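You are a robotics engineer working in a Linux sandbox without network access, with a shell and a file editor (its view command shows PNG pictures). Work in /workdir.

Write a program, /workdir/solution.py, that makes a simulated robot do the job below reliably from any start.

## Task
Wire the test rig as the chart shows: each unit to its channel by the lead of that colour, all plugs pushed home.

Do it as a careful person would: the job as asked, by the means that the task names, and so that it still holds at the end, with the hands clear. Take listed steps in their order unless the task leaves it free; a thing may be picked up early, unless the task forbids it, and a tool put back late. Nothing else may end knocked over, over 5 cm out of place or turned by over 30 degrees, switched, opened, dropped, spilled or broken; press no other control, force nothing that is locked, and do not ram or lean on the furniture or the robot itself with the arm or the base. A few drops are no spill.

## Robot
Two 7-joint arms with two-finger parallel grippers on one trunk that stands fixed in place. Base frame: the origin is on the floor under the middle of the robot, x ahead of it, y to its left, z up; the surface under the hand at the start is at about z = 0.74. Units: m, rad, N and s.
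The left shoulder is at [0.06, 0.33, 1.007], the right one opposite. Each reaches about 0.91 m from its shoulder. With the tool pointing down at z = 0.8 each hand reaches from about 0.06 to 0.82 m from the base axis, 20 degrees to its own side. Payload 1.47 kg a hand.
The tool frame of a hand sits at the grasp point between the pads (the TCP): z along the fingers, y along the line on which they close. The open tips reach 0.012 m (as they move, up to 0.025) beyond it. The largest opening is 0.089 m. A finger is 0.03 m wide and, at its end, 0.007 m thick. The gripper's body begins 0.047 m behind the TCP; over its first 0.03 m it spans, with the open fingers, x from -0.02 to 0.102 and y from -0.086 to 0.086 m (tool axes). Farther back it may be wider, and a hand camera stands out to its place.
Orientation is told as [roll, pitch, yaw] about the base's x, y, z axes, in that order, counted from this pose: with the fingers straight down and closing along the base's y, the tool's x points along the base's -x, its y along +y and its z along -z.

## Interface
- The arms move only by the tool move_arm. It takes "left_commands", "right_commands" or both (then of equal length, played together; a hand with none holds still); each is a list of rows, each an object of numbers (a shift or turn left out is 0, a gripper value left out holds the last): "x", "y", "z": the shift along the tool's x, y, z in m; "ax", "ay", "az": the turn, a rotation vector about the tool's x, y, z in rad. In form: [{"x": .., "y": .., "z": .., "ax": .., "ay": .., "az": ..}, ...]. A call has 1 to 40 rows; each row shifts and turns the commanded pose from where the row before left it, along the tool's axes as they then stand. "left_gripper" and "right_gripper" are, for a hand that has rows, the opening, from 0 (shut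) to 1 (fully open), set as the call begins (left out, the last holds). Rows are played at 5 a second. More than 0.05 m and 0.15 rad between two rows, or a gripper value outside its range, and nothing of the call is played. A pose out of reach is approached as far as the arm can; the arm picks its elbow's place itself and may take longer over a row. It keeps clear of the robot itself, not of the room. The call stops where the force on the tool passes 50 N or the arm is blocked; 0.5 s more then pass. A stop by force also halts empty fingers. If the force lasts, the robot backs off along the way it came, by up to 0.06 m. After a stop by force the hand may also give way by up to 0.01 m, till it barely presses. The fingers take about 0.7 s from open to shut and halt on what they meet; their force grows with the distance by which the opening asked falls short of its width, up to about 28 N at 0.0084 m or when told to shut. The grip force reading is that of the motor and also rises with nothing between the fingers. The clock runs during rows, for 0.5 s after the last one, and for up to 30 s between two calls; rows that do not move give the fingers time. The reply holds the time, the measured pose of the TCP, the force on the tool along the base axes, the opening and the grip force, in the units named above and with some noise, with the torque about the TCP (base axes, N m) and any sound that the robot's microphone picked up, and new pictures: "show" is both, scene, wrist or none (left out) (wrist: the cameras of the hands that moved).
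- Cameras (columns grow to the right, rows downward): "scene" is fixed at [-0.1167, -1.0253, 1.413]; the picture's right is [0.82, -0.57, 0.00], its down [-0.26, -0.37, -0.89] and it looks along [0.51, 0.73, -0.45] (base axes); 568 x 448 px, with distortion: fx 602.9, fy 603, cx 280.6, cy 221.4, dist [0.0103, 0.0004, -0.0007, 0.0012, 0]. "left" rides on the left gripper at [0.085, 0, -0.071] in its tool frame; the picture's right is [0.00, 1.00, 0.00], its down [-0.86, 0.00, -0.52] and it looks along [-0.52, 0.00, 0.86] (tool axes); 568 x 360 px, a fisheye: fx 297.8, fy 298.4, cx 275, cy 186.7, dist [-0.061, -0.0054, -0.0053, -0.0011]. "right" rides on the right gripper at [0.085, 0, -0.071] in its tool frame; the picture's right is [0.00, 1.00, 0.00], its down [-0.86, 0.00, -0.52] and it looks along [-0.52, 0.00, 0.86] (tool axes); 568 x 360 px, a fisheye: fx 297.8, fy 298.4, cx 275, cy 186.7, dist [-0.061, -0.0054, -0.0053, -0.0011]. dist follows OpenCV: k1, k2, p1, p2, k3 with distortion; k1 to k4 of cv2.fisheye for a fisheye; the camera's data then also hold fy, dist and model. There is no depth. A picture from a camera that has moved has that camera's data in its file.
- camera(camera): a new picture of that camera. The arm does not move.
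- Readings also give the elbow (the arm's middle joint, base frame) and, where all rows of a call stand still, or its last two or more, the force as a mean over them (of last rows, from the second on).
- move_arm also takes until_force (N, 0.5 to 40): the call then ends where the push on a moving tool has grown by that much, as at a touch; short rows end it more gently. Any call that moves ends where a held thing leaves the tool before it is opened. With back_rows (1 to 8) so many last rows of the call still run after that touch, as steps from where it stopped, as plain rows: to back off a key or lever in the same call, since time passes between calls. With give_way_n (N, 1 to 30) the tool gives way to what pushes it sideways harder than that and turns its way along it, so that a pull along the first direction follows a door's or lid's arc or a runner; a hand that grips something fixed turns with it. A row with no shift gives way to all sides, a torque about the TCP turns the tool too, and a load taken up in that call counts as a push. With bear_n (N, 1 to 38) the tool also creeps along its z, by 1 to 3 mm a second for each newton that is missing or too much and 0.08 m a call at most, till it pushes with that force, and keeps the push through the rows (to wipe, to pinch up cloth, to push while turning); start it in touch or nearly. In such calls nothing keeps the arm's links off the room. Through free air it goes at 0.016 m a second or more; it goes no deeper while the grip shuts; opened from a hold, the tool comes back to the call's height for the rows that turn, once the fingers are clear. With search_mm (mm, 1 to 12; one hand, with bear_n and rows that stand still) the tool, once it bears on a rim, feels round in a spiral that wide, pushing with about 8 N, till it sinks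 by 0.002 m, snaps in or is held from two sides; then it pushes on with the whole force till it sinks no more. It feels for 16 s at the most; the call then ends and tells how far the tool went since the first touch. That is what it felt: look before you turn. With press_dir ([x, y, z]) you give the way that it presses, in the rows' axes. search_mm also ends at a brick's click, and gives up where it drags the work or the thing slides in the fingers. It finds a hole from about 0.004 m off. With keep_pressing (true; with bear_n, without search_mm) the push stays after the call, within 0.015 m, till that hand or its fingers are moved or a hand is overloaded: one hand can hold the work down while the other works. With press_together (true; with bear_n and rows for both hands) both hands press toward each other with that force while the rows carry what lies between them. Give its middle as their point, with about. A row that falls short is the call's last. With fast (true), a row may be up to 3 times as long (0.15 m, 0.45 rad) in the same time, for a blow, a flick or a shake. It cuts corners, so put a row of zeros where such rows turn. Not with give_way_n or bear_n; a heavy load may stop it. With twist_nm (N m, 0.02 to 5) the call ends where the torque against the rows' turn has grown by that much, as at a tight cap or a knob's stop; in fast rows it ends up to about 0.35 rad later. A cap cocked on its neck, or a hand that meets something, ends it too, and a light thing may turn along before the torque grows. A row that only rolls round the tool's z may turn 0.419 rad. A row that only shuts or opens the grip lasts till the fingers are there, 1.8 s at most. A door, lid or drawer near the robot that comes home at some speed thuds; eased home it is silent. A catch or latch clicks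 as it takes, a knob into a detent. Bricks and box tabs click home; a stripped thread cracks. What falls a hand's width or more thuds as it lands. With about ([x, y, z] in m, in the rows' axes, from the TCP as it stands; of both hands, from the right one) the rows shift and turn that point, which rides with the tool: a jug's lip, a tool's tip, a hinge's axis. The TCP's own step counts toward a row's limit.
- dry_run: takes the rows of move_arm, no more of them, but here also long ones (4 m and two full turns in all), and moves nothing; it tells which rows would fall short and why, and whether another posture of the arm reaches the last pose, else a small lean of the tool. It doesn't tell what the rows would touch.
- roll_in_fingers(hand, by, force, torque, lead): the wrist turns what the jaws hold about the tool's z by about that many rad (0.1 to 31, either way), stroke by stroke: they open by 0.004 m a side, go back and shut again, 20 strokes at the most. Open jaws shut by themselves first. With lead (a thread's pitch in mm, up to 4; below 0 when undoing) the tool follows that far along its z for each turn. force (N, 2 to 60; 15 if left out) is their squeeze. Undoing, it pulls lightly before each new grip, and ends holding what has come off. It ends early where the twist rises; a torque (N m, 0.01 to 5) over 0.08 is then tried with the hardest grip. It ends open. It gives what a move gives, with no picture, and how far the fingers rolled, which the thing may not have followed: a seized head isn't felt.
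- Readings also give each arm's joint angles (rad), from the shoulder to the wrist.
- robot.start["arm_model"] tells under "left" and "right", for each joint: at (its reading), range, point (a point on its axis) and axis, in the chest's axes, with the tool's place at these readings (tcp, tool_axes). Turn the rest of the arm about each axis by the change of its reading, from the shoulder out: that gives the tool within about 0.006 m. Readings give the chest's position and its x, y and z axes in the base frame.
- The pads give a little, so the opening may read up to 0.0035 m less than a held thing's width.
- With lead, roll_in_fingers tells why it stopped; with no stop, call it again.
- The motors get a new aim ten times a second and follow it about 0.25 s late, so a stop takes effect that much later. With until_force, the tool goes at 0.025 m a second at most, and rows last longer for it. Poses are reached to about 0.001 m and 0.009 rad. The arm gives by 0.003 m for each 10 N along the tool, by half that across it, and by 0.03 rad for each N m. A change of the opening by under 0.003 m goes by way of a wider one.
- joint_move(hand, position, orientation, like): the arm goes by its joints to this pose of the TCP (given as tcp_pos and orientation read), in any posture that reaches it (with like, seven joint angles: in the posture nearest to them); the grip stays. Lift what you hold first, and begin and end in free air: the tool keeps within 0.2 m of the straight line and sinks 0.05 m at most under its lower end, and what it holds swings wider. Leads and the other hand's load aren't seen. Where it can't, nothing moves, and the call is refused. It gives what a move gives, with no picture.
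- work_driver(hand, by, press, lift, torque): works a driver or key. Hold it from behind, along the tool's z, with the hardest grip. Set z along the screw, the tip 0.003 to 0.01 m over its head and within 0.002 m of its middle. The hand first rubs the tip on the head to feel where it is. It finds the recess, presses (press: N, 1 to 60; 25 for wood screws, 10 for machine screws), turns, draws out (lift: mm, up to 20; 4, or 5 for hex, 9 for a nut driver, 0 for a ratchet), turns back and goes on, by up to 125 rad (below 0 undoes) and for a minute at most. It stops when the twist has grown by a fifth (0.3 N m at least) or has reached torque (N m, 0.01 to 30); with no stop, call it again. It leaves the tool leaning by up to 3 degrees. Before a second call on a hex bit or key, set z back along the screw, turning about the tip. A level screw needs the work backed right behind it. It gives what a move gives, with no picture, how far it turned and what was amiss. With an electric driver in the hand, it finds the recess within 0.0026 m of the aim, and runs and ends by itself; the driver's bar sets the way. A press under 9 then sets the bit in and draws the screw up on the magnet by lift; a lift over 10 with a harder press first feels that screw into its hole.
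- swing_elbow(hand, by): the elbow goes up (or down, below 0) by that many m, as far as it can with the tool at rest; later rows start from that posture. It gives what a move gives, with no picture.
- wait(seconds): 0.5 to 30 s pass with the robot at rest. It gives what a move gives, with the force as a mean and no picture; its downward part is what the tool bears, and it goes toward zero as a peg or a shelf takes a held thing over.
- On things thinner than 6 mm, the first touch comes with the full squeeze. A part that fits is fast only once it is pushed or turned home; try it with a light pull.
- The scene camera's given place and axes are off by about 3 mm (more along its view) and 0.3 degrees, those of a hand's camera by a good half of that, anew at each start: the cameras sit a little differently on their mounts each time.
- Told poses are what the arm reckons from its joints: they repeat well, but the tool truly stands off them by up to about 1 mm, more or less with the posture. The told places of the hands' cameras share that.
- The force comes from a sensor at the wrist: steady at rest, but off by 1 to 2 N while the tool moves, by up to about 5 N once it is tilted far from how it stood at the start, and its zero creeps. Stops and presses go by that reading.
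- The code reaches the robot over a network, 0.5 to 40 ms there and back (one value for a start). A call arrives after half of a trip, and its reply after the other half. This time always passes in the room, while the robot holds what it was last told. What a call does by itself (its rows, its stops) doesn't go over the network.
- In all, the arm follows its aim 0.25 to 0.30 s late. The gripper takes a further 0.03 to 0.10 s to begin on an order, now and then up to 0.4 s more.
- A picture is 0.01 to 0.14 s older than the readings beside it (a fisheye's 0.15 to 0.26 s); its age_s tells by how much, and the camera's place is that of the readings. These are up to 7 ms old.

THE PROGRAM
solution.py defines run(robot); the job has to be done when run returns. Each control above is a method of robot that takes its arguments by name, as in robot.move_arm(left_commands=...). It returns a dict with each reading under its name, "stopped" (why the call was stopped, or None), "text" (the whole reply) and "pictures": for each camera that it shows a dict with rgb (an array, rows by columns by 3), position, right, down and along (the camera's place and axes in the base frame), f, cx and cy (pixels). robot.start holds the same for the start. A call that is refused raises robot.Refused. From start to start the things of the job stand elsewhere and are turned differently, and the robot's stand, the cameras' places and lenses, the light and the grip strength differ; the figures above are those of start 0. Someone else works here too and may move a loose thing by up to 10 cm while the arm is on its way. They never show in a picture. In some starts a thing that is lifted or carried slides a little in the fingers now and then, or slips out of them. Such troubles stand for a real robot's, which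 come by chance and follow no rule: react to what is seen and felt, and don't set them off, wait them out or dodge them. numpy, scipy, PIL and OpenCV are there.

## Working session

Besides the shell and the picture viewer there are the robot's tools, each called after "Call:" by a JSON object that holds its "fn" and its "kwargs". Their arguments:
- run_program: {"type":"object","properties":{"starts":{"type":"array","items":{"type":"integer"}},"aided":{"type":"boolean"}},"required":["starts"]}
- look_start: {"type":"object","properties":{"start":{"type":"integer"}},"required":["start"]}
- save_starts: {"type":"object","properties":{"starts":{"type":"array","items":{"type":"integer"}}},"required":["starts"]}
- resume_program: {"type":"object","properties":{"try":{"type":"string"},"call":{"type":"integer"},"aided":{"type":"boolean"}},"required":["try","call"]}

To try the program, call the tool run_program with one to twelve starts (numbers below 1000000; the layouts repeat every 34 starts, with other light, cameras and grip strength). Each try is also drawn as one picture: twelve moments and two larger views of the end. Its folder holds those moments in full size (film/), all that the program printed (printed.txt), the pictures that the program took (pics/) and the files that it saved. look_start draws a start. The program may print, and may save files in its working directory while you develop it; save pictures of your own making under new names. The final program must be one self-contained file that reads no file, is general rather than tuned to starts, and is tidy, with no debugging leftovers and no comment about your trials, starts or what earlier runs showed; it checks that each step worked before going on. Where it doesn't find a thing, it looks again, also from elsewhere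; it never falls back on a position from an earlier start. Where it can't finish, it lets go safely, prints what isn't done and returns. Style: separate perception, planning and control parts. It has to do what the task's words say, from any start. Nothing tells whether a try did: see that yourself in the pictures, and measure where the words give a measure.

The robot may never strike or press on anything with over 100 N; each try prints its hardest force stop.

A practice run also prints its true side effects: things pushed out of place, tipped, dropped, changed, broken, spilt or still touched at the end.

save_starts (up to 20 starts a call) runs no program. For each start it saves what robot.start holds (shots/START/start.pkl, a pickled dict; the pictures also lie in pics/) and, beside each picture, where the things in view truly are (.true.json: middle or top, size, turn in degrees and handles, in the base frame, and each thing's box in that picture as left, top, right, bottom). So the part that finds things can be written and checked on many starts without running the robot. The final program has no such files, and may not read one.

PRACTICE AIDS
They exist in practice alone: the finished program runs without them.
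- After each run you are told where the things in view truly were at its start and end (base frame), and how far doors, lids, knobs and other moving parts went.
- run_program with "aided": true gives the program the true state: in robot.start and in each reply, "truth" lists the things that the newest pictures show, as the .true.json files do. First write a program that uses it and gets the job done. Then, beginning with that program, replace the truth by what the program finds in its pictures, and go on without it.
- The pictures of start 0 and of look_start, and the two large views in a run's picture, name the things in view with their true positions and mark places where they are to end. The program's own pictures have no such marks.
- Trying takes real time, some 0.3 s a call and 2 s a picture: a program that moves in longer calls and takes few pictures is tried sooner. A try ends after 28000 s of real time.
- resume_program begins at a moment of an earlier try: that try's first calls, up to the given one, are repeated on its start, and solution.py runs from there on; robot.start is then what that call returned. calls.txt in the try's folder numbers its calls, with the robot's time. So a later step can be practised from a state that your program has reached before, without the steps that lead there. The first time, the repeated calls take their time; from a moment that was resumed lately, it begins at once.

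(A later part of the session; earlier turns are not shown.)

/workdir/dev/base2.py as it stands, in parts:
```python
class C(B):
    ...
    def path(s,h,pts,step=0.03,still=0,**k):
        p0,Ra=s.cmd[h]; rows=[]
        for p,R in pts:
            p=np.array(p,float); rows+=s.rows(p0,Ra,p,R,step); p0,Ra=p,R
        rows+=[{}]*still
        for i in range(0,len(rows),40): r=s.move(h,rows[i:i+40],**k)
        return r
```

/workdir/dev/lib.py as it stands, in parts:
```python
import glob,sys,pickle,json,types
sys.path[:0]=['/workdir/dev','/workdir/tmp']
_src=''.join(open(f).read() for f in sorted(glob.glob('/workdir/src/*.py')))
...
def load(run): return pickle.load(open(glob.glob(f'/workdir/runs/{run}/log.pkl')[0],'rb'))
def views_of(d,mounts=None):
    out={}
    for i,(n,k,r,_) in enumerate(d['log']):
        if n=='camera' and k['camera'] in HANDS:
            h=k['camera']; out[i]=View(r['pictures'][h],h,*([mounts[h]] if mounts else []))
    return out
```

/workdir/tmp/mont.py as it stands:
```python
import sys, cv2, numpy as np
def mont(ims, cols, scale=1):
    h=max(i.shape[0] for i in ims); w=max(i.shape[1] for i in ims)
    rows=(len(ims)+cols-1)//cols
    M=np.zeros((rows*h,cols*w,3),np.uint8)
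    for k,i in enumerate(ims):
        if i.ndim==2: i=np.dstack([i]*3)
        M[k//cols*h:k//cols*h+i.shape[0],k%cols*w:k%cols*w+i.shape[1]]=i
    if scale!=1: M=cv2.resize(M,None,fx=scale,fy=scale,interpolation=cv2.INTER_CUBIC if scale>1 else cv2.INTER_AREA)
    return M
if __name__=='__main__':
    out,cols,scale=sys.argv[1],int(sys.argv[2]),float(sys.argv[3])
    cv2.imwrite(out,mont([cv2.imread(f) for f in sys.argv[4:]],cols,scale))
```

View /workdir/tmp/a.png

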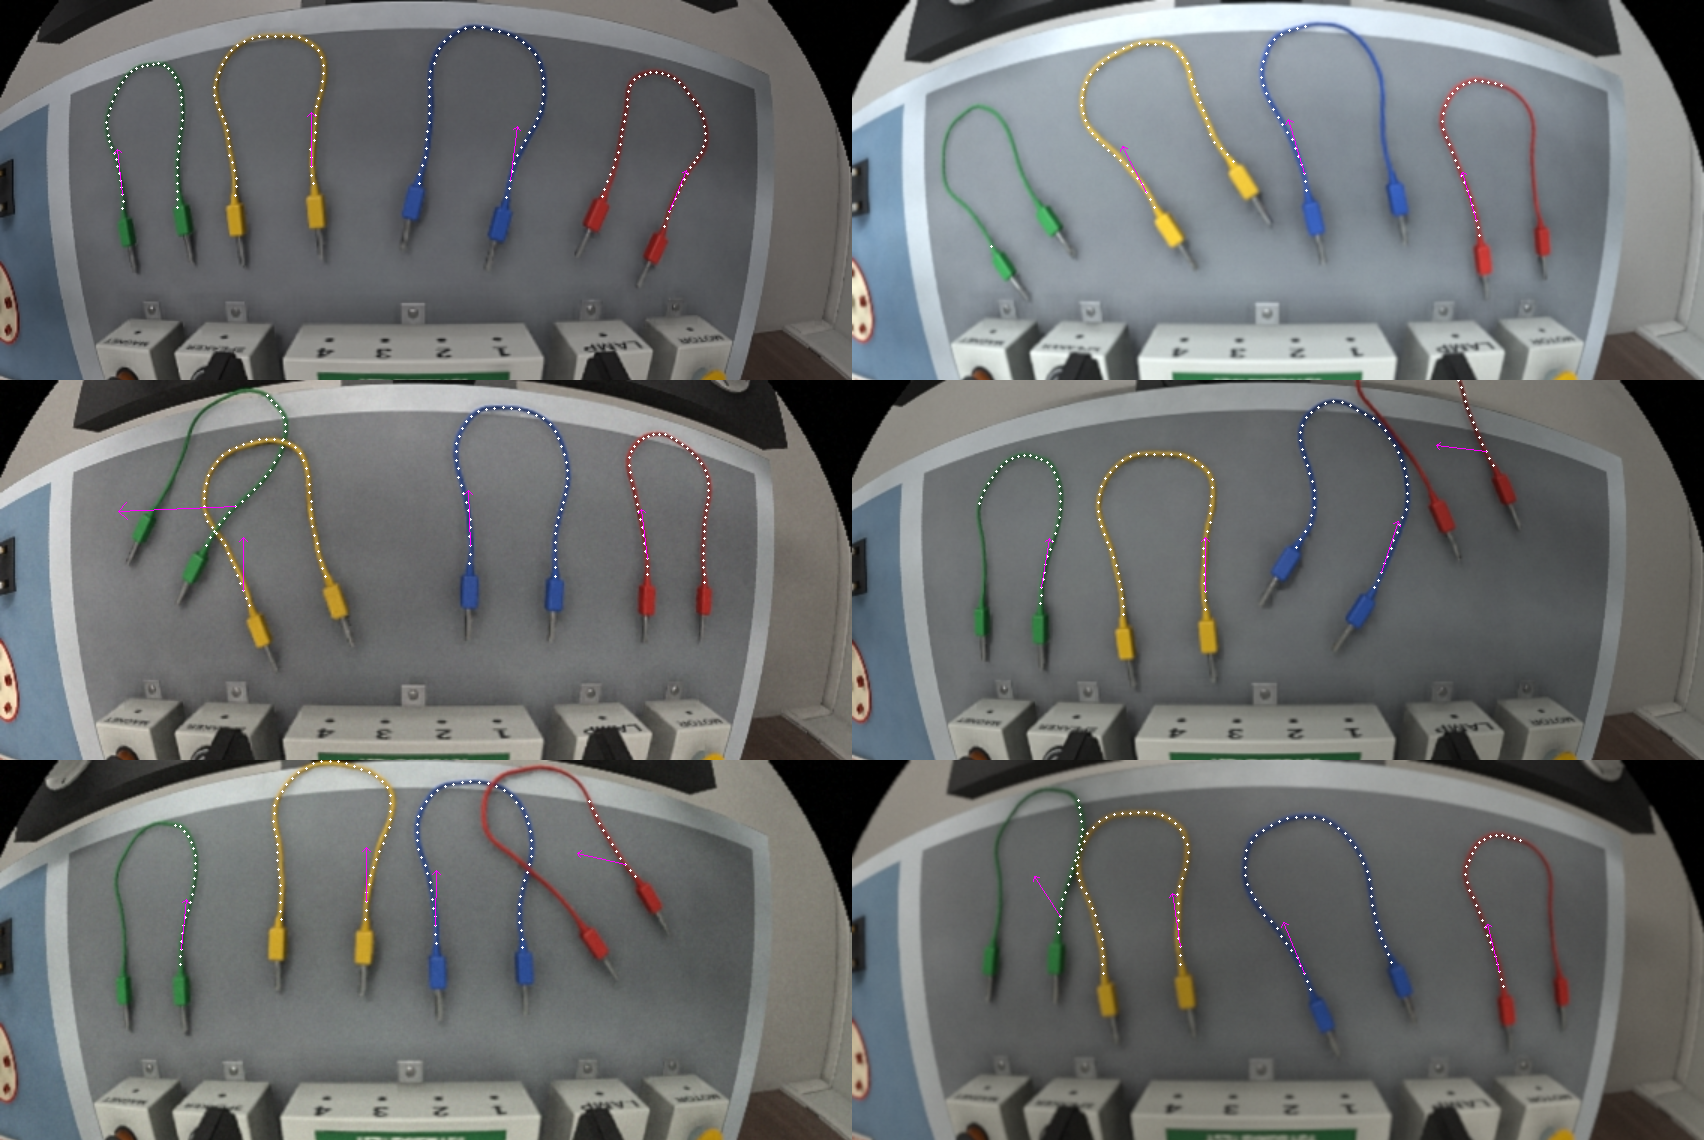

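Call:
{"fn": "run_program", "kwargs": {"starts": [1,4,6,21], "aided": true}}

```text
start 1: the program ran to its end; ended at 356 s after 236 calls; force stops 3, the hardest at 67 N; side effects: none; picture: runs/010_start1/film.png
truly, at the start (base frame, m): red lead middle [0.361, 0.313, 0.743]; red plug middle [0.488, 0.304, 0.747], turned -113.0 degrees; red plug middle [0.457, 0.23, 0.747], turned -113.0 degrees; blue lead middle [0.342, 0.126, 0.743]; blue plug middle [0.468, 0.136, 0.747], turned -104.0 degrees; blue plug middle [0.449, 0.059, 0.747], turned -104.0 degrees; yellow lead middle [0.338, -0.072, 0.743]; yellow plug middle [0.456, -0.025, 0.747], turned -87.0 degrees; yellow plug middle [0.46, -0.105, 0.747], turned -87.0 degrees; green lead middle [0.342, -0.219, 0.743]; green plug middle [0.457, -0.166, 0.747], turned -84.0 degrees; green plug middle [0.465, -0.246, 0.747], turned -84.0 degrees
truly, at the end (base frame, m): red lead middle [0.44, -0.02, 0.758]; red plug middle [0.552, 0.085, 0.78], turned -90.0 degrees; red plug middle [0.552, -0.12, 0.78], turned -90.0 degrees; blue lead middle [0.449, 0.114, 0.762]; blue plug middle [0.552, 0.24, 0.78], turned -90.0 degrees; blue plug middle [0.552, -0.015, 0.78], turned -90.0 degrees; yellow lead middle [0.451, -0.095, 0.764]; yellow plug middle [0.552, 0.035, 0.78], turned -90.0 degrees; yellow plug middle [0.552, -0.23, 0.78], turned -90.0 degrees; green lead middle [0.469, 0.243, 0.801]; green plug middle [0.551, 0.35, 0.78], turned -89.0 degrees; green plug middle [0.551, 0.135, 0.78], turned -90.0 degrees; pony middle [0.347, -0.524, 0.787], turned -90.0 degrees; pony middle [0.397, -0.524, 0.787], turned -90.0 degrees; pony middle [0.347, -0.59, 0.787], turned -90.0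 degrees; pony middle [0.397, -0.59, 0.787], turned -90.0 degrees
seated 8 t 356.1
real time 743

start 4: the program ran to its end; ended at 340 s after 230 calls; force stops 0; side effects: none; picture: runs/010_start4/film.png
truly, at the start (base frame, m): red lead middle [0.322, 0.236, 0.743]; red plug middle [0.427, 0.307, 0.747], turned -74.0 degrees; red plug middle [0.449, 0.23, 0.747], turned -74.0 degrees; blue lead middle [0.285, 0.064, 0.743]; blue plug middle [0.393, 0.132, 0.747], turned -76.0 degrees; blue plug middle [0.412, 0.054, 0.747], turned -76.0 degrees; yellow lead middle [0.297, -0.103, 0.743]; yellow plug middle [0.379, -0.005, 0.747], turned -58.0 degrees; yellow plug middle [0.421, -0.073, 0.747], turned -58.0 degrees; green lead middle [0.331, -0.3, 0.743]; green plug middle [0.407, -0.199, 0.747], turned -56.0 degrees; green plug middle [0.452, -0.265, 0.747], turned -56.0 degrees; wiring chart middle [0.749, 0.124, 0.873], turned -91.0 degrees
truly, at the end (base frame, m): red lead middle [0.391, -0.066, 0.757]; red plug middle [0.502, 0.035, 0.78], turned -90.0 degrees; red plug middle [0.502, -0.17, 0.78], turned -90.0 degrees; blue lead middle [0.399, 0.064, 0.763]; blue plug middle [0.502, 0.19, 0.78], turned -90.0 degrees; blue plug middle [0.502, -0.065, 0.78], turned -90.0 degrees; yellow lead middle [0.402, -0.147, 0.761]; yellow plug middle [0.502, -0.015, 0.78], turned -90.0 degrees; yellow plug middle [0.502, -0.28, 0.78], turned -90.0 degrees; green lead middle [0.393, 0.19, 0.757]; green plug middle [0.502, 0.3, 0.78], turned -90.0 degrees; green plug middle [0.502, 0.085, 0.78], turned -90.0 degrees; pony middle [0.297, -0.574, 0.787], turned -90.0 degrees; pony middle [0.347, -0.574, 0.787], turned -90.0 degrees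; pony middle [0.297, -0.64, 0.787], turned -90.0 degrees; pony middle [0.347, -0.64, 0.787], turned -90.0 degrees
seated 8 t 339.7
real time 672

start 6: the program ran to its end; ended at 217 s after 146 calls; force stops 0; side effects: none; picture: runs/010_start6/film.png
truly, at the start (base frame, m): red lead middle [0.283, 0.226, 0.743]; red plug middle [0.402, 0.273, 0.747], turned -87.0 degrees; red plug middle [0.406, 0.193, 0.747], turned -87.0 degrees; blue lead middle [0.285, 0.05, 0.743]; blue plug middle [0.406, 0.09, 0.747], turned -90.0 degrees; blue plug middle [0.406, 0.01, 0.747], turned -90.0 degrees; yellow lead middle [0.313, -0.184, 0.744]; yellow plug middle [0.414, -0.106, 0.747], turned -71.0 degrees; yellow plug middle [0.44, -0.182, 0.747], turned -71.0 degrees; green lead middle [0.254, -0.22, 0.743]; green plug middle [0.374, -0.258, 0.748], turned -126.0 degrees; green plug middle [0.327, -0.323, 0.747], turned -126.0 degrees; wiring chart middle [0.762, -0.108, 0.873], turned -92.0 degrees
truly, at the end (base frame, m): red lead middle [0.391, -0.109, 0.758]; red plug middle [0.502, -0.015, 0.78], turned -90.0 degrees; red plug middle [0.502, -0.22, 0.78], turned -91.0 degrees; blue lead middle [0.4, 0.016, 0.761]; blue plug middle [0.502, 0.14, 0.78], turned -90.0 degrees; blue plug middle [0.502, -0.115, 0.78], turned -90.0 degrees; yellow lead middle [0.344, 0.028, 0.748]; yellow plug middle [0.422, -0.036, 0.749], turned 64.0 degrees; yellow plug middle [0.422, -0.061, 0.747], turned 45.0 degrees; green lead middle [0.394, 0.138, 0.757]; green plug middle [0.502, 0.25, 0.78], turned -90.0 degrees; green plug middle [0.502, 0.035, 0.78], turned -90.0 degrees; pony middle [0.297, -0.624, 0.787], turned -90.0 degrees; pony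 middle [0.347, -0.624, 0.787], turned -90.0 degrees; pony middle [0.297, -0.69, 0.787], turned -90.0 degrees; pony middle [0.347, -0.69, 0.787], turned -90.0 degrees
Not done: no loose plug can be found and reached
seated 6 t 217.4
real time 466

start 21: the program ran to its end; ended at 413 s after 253 calls; force stops 2, the hardest at 61 N; side effects: none; picture: runs/010_start21/film.png
truly, at the start (base frame, m): red lead middle [0.305, 0.26, 0.741]; red plug middle [0.394, 0.35, 0.747], turned -63.0 degrees; red plug middle [0.43, 0.279, 0.747], turned -63.0 degrees; blue lead middle [0.39, 0.192, 0.743]; blue plug middle [0.522, 0.191, 0.747], turned -122.0 degrees; blue plug middle [0.48, 0.123, 0.747], turned -122.0 degrees; yellow lead middle [0.43, 0.011, 0.743]; yellow plug middle [0.547, 0.06, 0.747], turned -86.0 degrees; yellow plug middle [0.553, -0.02, 0.747], turned -86.0 degrees; green lead middle [0.412, -0.141, 0.743]; green plug middle [0.536, -0.116, 0.747], turned -97.0 degrees; green plug middle [0.526, -0.196, 0.747], turned -97.0 degrees
truly, at the end (base frame, m): red lead middle [0.491, 0.036, 0.757]; red plug middle [0.602, 0.135, 0.78], turned -90.0 degrees; red plug middle [0.602, -0.07, 0.78], turned -90.0 degrees; blue lead middle [0.5, 0.155, 0.776]; blue plug middle [0.602, 0.29, 0.78], turned -89.0 degrees; blue plug middle [0.602, 0.035, 0.78], turned -90.0 degrees; yellow lead middle [0.502, -0.041, 0.76]; yellow plug middle [0.602, 0.085, 0.78], turned -90.0 degrees; yellow plug middle [0.602, -0.18, 0.78], turned -90.0 degrees; green lead middle [0.515, 0.301, 0.782]; green plug middle [0.601, 0.4, 0.78], turned -90.0 degrees; green plug middle [0.601, 0.185, 0.78], turned -90.0 degrees; pony middle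 [0.397, -0.474, 0.787], turned -90.0 degrees; pony middle [0.397, -0.54, 0.787], turned -90.0 degrees; pony middle [0.447, -0.474, 0.787], turned -90.0 degrees; pony middle [0.447, -0.54, 0.787], turned -90.0 degrees
seated 8 t 413.1
real time 901
```

```bash
cd /workdir; cut -c1-170 runs/010_start1/notes.txt | grep -v '^[0-9]* \(bench\|before\|paired\|rig\)'; cat > tmp/ov.py <<'E'
import sys; sys.path.insert(0,'/workdir/dev')
from lib import *
d=load(sys.argv[1]); V=views_of(d)
idx=[int(a) for a in sys.argv[2:]]
full=bool(idx)
idx=idx or [n for n,t,_ in d['notes'] if t.startswith('bench')]
ims=[]
for i in idx:
    im=V[i].rgb[...,::-1].copy(); im=im if full else im[:250]
    cv2.putText(im,str(i),(3,18),0,.6,(255,255,255),2); ims.append(im)
cv2.imwrite('/workdir/tmp/a.png',mont(ims,min(3,len(ims))))
E
python3 tmp/ov.py 010_start1
```

```text
21 MOVE left red grip [ 0.442  0.237  0.767 -0.38   0.     0.   ] socket 6 goal None 
23 hover q 0.97 room 0.072 free True
26 closed True opening 0.0151 z 0.7665 asked 0.7670 pre 0.033
32 pushed depth 0.0298 heard snap force [-0.1 -0.4 -1. ]
38 MOVE left red grip [0.41  0.169 0.767 1.371 0.    0.   ] socket 3 goal None 
40 hover q 0.91 room 0.036 free True
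43 closed True opening 0.0148 z 0.7702 asked 0.7705 pre 0.033
49 pushed depth 0.0303 heard snap force [-0.3 -0.8 -1. ]
55 MOVE left green grip [ 0.441 -0.167  0.767  0.075  0.     0.   ] socket 0 goal None 
57 hover q 1.00 room 0.053 free True
60 closed True opening 0.0151 z 0.7668 asked 0.7670 pre 0.033
66 pushed depth 0.0305 heard snap force [-1.   0.  -0.2]
72 MOVE right green grip [ 0.38   0.004  0.767 -1.742  0.     0.   ] socket 2 goal None 
75 hover q 0.97 room 0.041 free True
78 closed True opening 0.0151 z 0.7712 asked 0.7705 pre 0.033
84 pushed depth 0.0298 heard snap force [-0.6  0.4 -2.2]
90 MOVE left blue grip [ 0.453  0.141  0.767 -0.216  0.     0.   ] socket 1 goal None 
93 hover q 0.96 room 0.071 free True
96 closed True opening 0.0151 z 0.7699 asked 0.7705 pre 0.033
102 pushed depth 0.0279 heard  force [-0.9  0.3 -0.1]
103 FAILED opening 0.0148 None
111 MOVE left blue grip [0.461 0.247 0.767 0.13  0.    0.   ] socket 1 goal None 
113 hover q 0.83 room 0.100 free True
116 closed True opening 0.0151 z 0.7699 asked 0.7705 pre 0.033
122 pushed depth 0.0149 heard  force [-0.2  0.2 -0.4]
123 FAILED opening 0.0148 None
131 MOVE left blue grip [ 0.444  0.202  0.767 -0.019  0.     0.   ] socket 1 goal None 
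133 hover q 0.97 room 0.100 free True
136 closed True opening 0.0151 z 0.7665 asked 0.7670 pre 0.033
142 pushed depth 0.0301 heard snap force [ 0.5 -0.4 -1.1]
148 MOVE left blue grip [ 0.417  0.096  0.767 -0.881  0.     0.   ] socket None goal [ 0.366  0.158  0.767 -0.881  0.     0.   ] TUG
153 tug caught True 0.0032
161 MOVE right blue grip [ 0.389  0.132  0.767 -0.977  0.     0.   ] socket 5 goal None 
164 hover q 0.93 room 0.100 free True
167 closed True opening 0.0151 z 0.7671 asked 0.7670 pre 0.033
173 pushed depth 0.0299 heard snap force [-0.2 -0.1  0.1]
179 MOVE left yellow grip [ 0.443 -0.001  0.767 -0.587  0.     0.   ] socket 4 goal None 
182 not under the hand
186 MOVE left yellow grip [ 0.372  0.051  0.767 -0.711  0.     0.   ] socket None goal [ 0.268  0.146  0.767 -0.711  0.     0.   ] TUG
191 tug caught True 0.0024
199 MOVE left yellow grip [ 0.352  0.093  0.767 -0.394  0.     0.   ] socket 4 goal None 
201 hover q 0.92 room 0.100 free True
204 closed True opening 0.0151 z 0.767 asked 0.7670 pre 0.033
210 pushed depth 0.0299 heard snap force [-1.2  0.  -0.2]
216 MOVE right yellow grip [ 0.412 -0.006  0.767 -0.529  0.     0.   ] socket 7 goal None 
219 hover q 0.72 room 0.100 free True
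222 closed True opening 0.0151 z 0.7705 asked 0.7705 pre 0.033
228 pushed depth 0.0300 heard snap force [-3.6  1.1 -0.7]
```

View /workdir/tmp/a.png

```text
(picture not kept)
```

```bash
cd /workdir && cat > tmp/calls.py <<'E'
import sys; sys.path.insert(0,'/workdir/dev')
from lib import *
d=load(sys.argv[1]); a,b=(int(sys.argv[2]),int(sys.argv[3])) if len(sys.argv)>2 else (1,9999)
for i,(n,k,r,st) in enumerate(d['log']):
    if not a<=i<=b or n=='camera': continue
    extra={x:str(r[x])[:110] for x in r if any(w in x for w in ('reach','short','heard','left the','since'))}
    if len(sys.argv)<=2 and (not (r['stopped'] or extra) or 'push_home' in st or 'search_mm' in k): continue
    h=k.get('hand') or ('left' if 'left_commands' in k else 'right')
    st=[s for s in st if s not in('move','move_all','call','run','do')]
    print(i,r['t'],n[:5],h,'/'.join(st[-2:]),r[h+'_tcp_pos'],r[h+'_ft_force'],r[h+'_opening'],(r['stopped'] or '')[:150],extra or '')
E
for s in 1 4 6 21; do echo == $s; python3 tmp/calls.py 010_start$s; done; python3 tmp/ov.py 010_start1 93 97 99 113 117 119 133 137 139
```

```text
== 1
105 157.2 move_ left lay_down/feel [0.4589, 0.2411, 0.7697] [-0.1, 0.4, 0.2] 0.0148 stopped in row 4 (left hand): the force on the tool changed by as much as was asked; the commanded pose now lies on the row's line, as far along as th 
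128 189.9 move_ left look_over/rise [0.4517, 0.1989, 0.895] [9.9, -5.0, -18.3] 0.0245 stopped in row 3 (left hand): the force on the tool passed its limit at 67 N (the readings are from after the stop); the commanded pose is now the mea 
129 191.0 joint left look_over/unwind [0.4634, 0.1871, 0.9003] [7.6, 7.1, -18.7] 0.0264 stopped (left hand): the force on the tool passed its limit at 58 N (the readings are from after the stop); the commanded pose is now the measured one 
145 213.9 move_ left look_over/rise [0.5143, 0.2423, 0.9123] [-1.0, -1.7, -6.2] 0.0284 stopped in row 3 (left hand): the arm was blocked; the commanded pose is now the measured one 
146 215.0 joint left look_over/unwind [0.4999, 0.2144, 0.9216] [6.2, 21.5, -22.6] 0.0313 stopped (left hand): the force on the tool passed its limit at 60 N (the readings are from after the stop); the commanded pose is now the measured one 
== 4
80 112.6 move_ right bring/carry [0.3371, -0.0373, 0.8006] [-0.8, 0.8, 0.9] 0.0152 stopped in row 3 (right hand): the held thing left the tool; the commanded pose is now the measured one 
81 117.5 move_ right lay_down/carry [0.2799, 0.0582, 0.7795] [0.3, -0.4, 0.2] 0.0  {'heard': 'thud'}
== 6
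95 137.8 move_ right close_at/feel [0.3996, -0.0567, 0.7704] [0.0, -0.2, 2.4] 0.0196 stopped in row 6 (right hand): the force on the tool changed by as much as was asked; the commanded pose now lies on the row's line, as far along as t 
97 146.3 move_ right tug/tug [0.3017, -0.0329, 0.7817] [0.0, 0.2, 0.1] 0.0 stopped in row 13 (right hand): the held thing left the tool; the commanded pose is now the measured one 
== 21
35 44.2 move_ left lay_down/feel [0.5, -0.0686, 0.7712] [0.0, 0.1, 0.7] 0.0153 stopped in row 4 (left hand): the force on the tool changed by as much as was asked; the commanded pose now lies on the row's line, as far along as th 
67 98.7 move_ right lay_down/feel [0.3606, 0.2912, 0.7711] [0.0, 0.2, 0.2] 0.0153 stopped in row 4 (right hand): the force on the tool changed by as much as was asked; the commanded pose now lies on the row's line, as far along as t 
84 122.6 move_ left plug_in/feel [0.5578, 0.1859, 0.7995] [-1.3, 0.2, 0.7] 0.0153 stopped in row 7 (left hand): the force on the tool changed by as much as was asked; the commanded pose now lies on the row's line, as far along as th 
189 287.8 move_ left lay_down/feel [0.5109, 0.2919, 0.7721] [-0.2, -0.1, 1.1] 0.015 stopped in row 3 (left hand): the force on the tool changed by as much as was asked; the commanded pose now lies on the row's line, as far along as th 
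205 308.5 move_ left plug_in/feel [0.5616, 0.2905, 0.8013] [-0.6, -0.2, -0.2] 0.015 stopped in row 7 (left hand): the force on the tool changed by as much as was asked; the commanded pose now lies on the row's line, as far along as th 
210 336.7 move_ left lay_down/feel [0.4824, 0.2516, 0.7834] [-0.5, 0.4, 4.3] 0.015 stopped in row 3 (left hand): the force on the tool changed by as much as was asked; the commanded pose now lies on the row's line, as far along as th 
213 342.3 move_ left look_over/rise [0.4898, 0.2567, 0.9145] [10.6, 0.5, -14.4] 0.0279 stopped in row 3 (left hand): the force on the tool passed its limit at 61 N (the readings are from after the stop); the commanded pose is now the mea 
214 343.4 joint left look_over/unwind [0.5084, 0.2393, 0.9296] [11.3, 14.2, -20.9] 0.0303 stopped (left hand): the force on the tool passed its limit at 57 N (the readings are from after the stop); the commanded pose is now the measured one 
237 382.2 move_ left close_at/feel [0.4707, 0.2484, 0.769] [0.1, -0.5, 1.5] 0.0326 stopped in row 6 (left hand): the force on the tool changed by as much as was asked; the commanded pose now lies on the row's line, as far along as th 
243 391.1 move_ left plug_in/feel [0.5637, 0.2919, 0.802] [0.1, 0.2, -0.4] 0.0156 stopped in row 7 (left hand): the force on the tool changed by as much as was asked; the commanded pose now lies on the row's line, as far along as th 
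248 406.7 move_ left look_over/rise [0.5703, 0.281, 0.9222] [-0.2, -0.4, 0.5] 0.0286 stopped in row 3 (left hand): the arm was blocked; the commanded pose is now the measured one 
```

View /workdir/tmp/a.png

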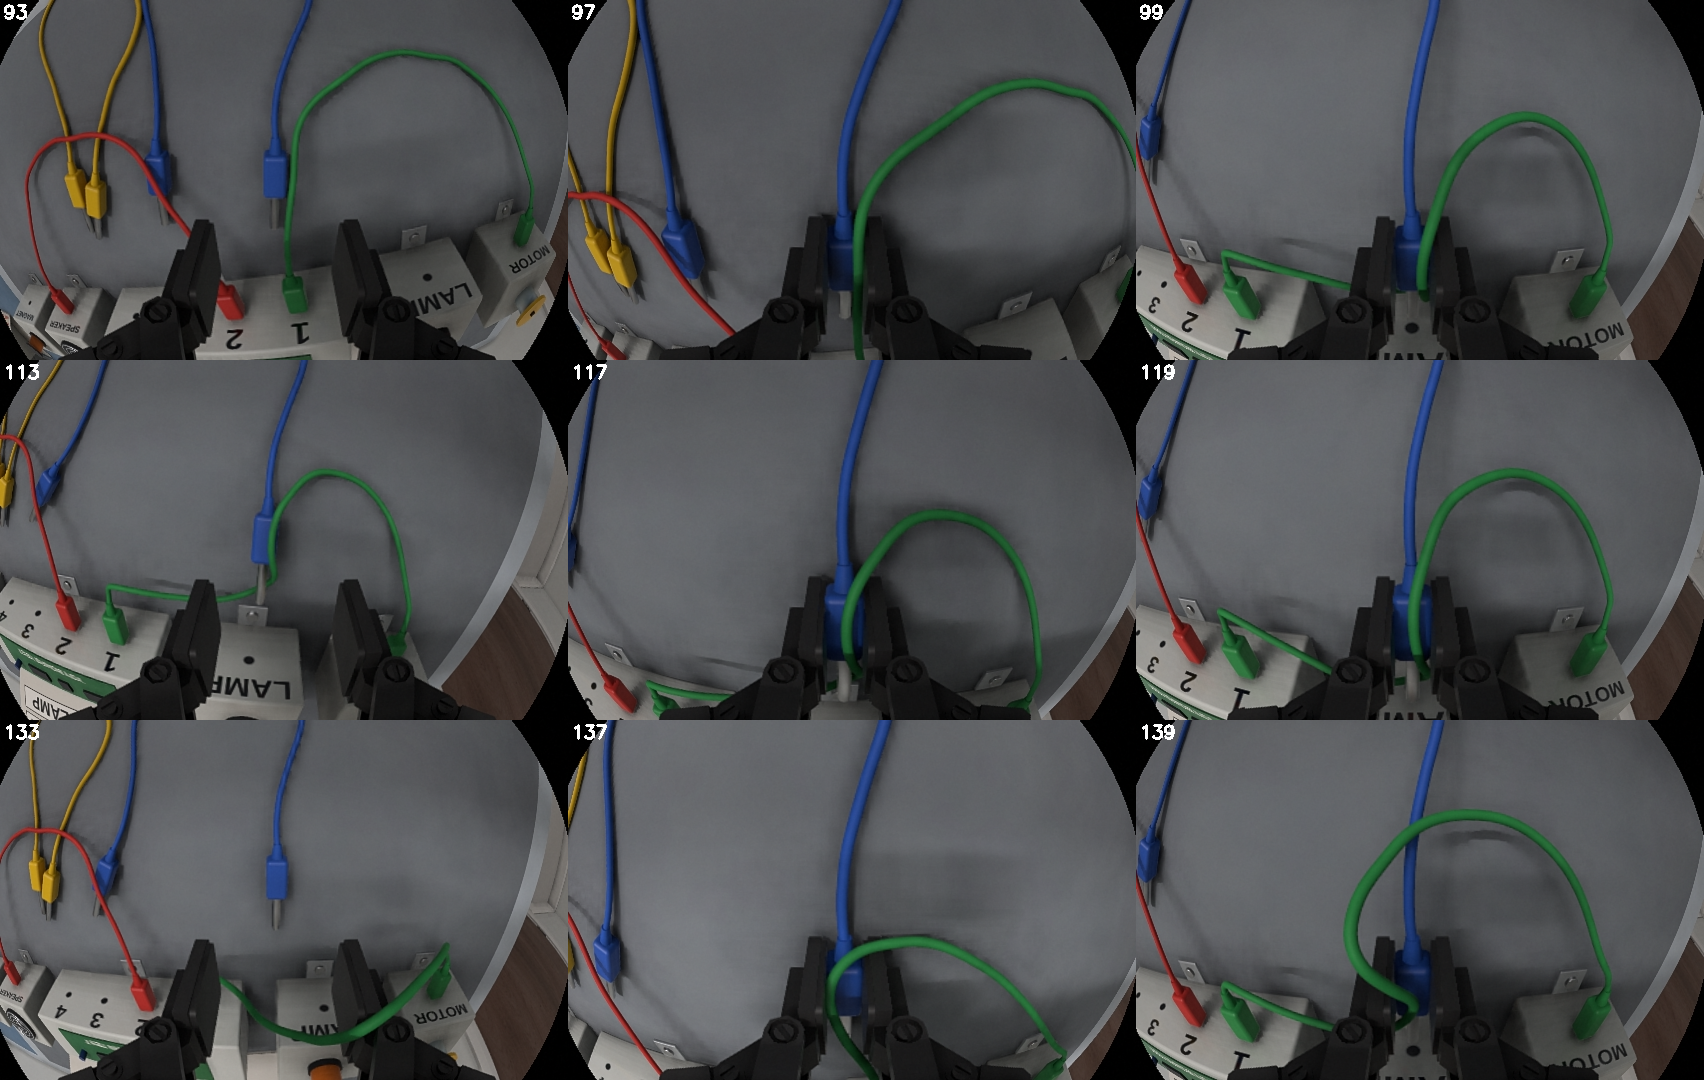

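```bash
cd /workdir && cut -c1-150 runs/010_start6/notes.txt | grep -v '^[0-9]* \(bench\|before\|paired\|rig\|pushed.*snap\|hover.*True\|closed True opening 0.01[45]\)'; python3 tmp/ov.py 010_start6
```

```text
21 MOVE right red grip [0.39  0.193 0.767 0.065 0.    0.   ] socket 6 goal None 
38 MOVE left red grip [0.326 0.093 0.767 1.523 0.    0.   ] socket 3 goal None 
56 MOVE left green grip [ 0.361 -0.249  0.767 -0.638  0.     0.   ] socket 0 goal None 
73 MOVE right green grip [ 0.301 -0.075  0.767 -1.899  0.     0.   ] socket 2 goal None 
91 MOVE right yellow grip [ 0.399 -0.057  0.767 -0.929  0.     0.   ] socket None goal [ 0.26  -0.02   0.767 -0.329  0.     0.   ] TUG
96 tug caught True 0.0027
104 MOVE left blue grip [ 0.391  0.09   0.767 -0.098  0.     0.   ] socket 1 goal None 
122 MOVE right blue grip [ 0.372  0.021  0.767 -0.52   0.     0.   ] socket 5 goal None 
129 slide back
```

View /workdir/tmp/a.png

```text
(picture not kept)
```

```bash
cd /workdir && cut -c1-150 runs/010_start4/notes.txt | grep -v '^[0-9]* \(bench\|before\|paired\|rig\|pushed.*snap\|hover.*True\|closed True opening 0.01[45]\)'; sleep 2; sed 's/a.png/b.png/' tmp/ov.py > tmp/ovb.py; python3 tmp/ovb.py 010_start4
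```

```text
21 MOVE left red grip [0.433 0.226 0.767 0.28  0.    0.   ] socket 6 goal None 
38 MOVE left red grip [0.334 0.127 0.767 1.512 0.    0.   ] socket 3 goal None 
55 MOVE left green grip [ 0.394 -0.208  0.767  0.585  0.     0.   ] socket 0 goal None 
72 MOVE right green grip [ 0.336 -0.039  0.767 -1.735  0.     0.   ] socket 2 goal None 
80 FAILED opening 0.0152 stopped in row 3 (right hand): the held thing left the tool; the commanded pose is now the measured one
87 MOVE left green grip [ 0.338  0.066  0.767 -1.281  0.     0.   ] socket None goal [ 0.295  0.139  0.767 -0.981  0.     0.   ] TUG
93 tug caught True 0.003
101 MOVE left green grip [ 0.324  0.09   0.767 -1.21   0.     0.   ] socket 2 goal None 
118 MOVE right yellow grip [ 0.315 -0.062  0.767  0.762  0.     0.   ] socket None goal [ 0.191 -0.128  0.767  0.462  0.     0.   ] TUG
124 tug caught True 0.0033
132 MOVE right yellow grip [ 0.304 -0.033  0.767  0.227  0.     0.   ] socket None goal [ 0.226 -0.051  0.767  0.227  0.     0.   ] TUG
137 tug caught True 0.0033
145 MOVE right yellow grip [ 0.26  -0.043  0.767  0.199  0.     0.   ] socket 4 goal None 
162 MOVE right yellow grip [ 0.307 -0.097  0.767 -1.103  0.     0.   ] socket 7 goal None 
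179 MOVE left blue grip [0.333 0.12  0.767 0.147 0.    0.   ] socket None goal [0.224 0.105 0.767 0.147 0.    0.   ] TUG
185 tug caught True 0.0033
193 MOVE left blue grip [0.272 0.118 0.767 0.761 0.    0.   ] socket 1 goal None 
210 MOVE right blue grip [ 0.402  0.063  0.767 -0.522  0.     0.   ] socket 5 goal None 
```

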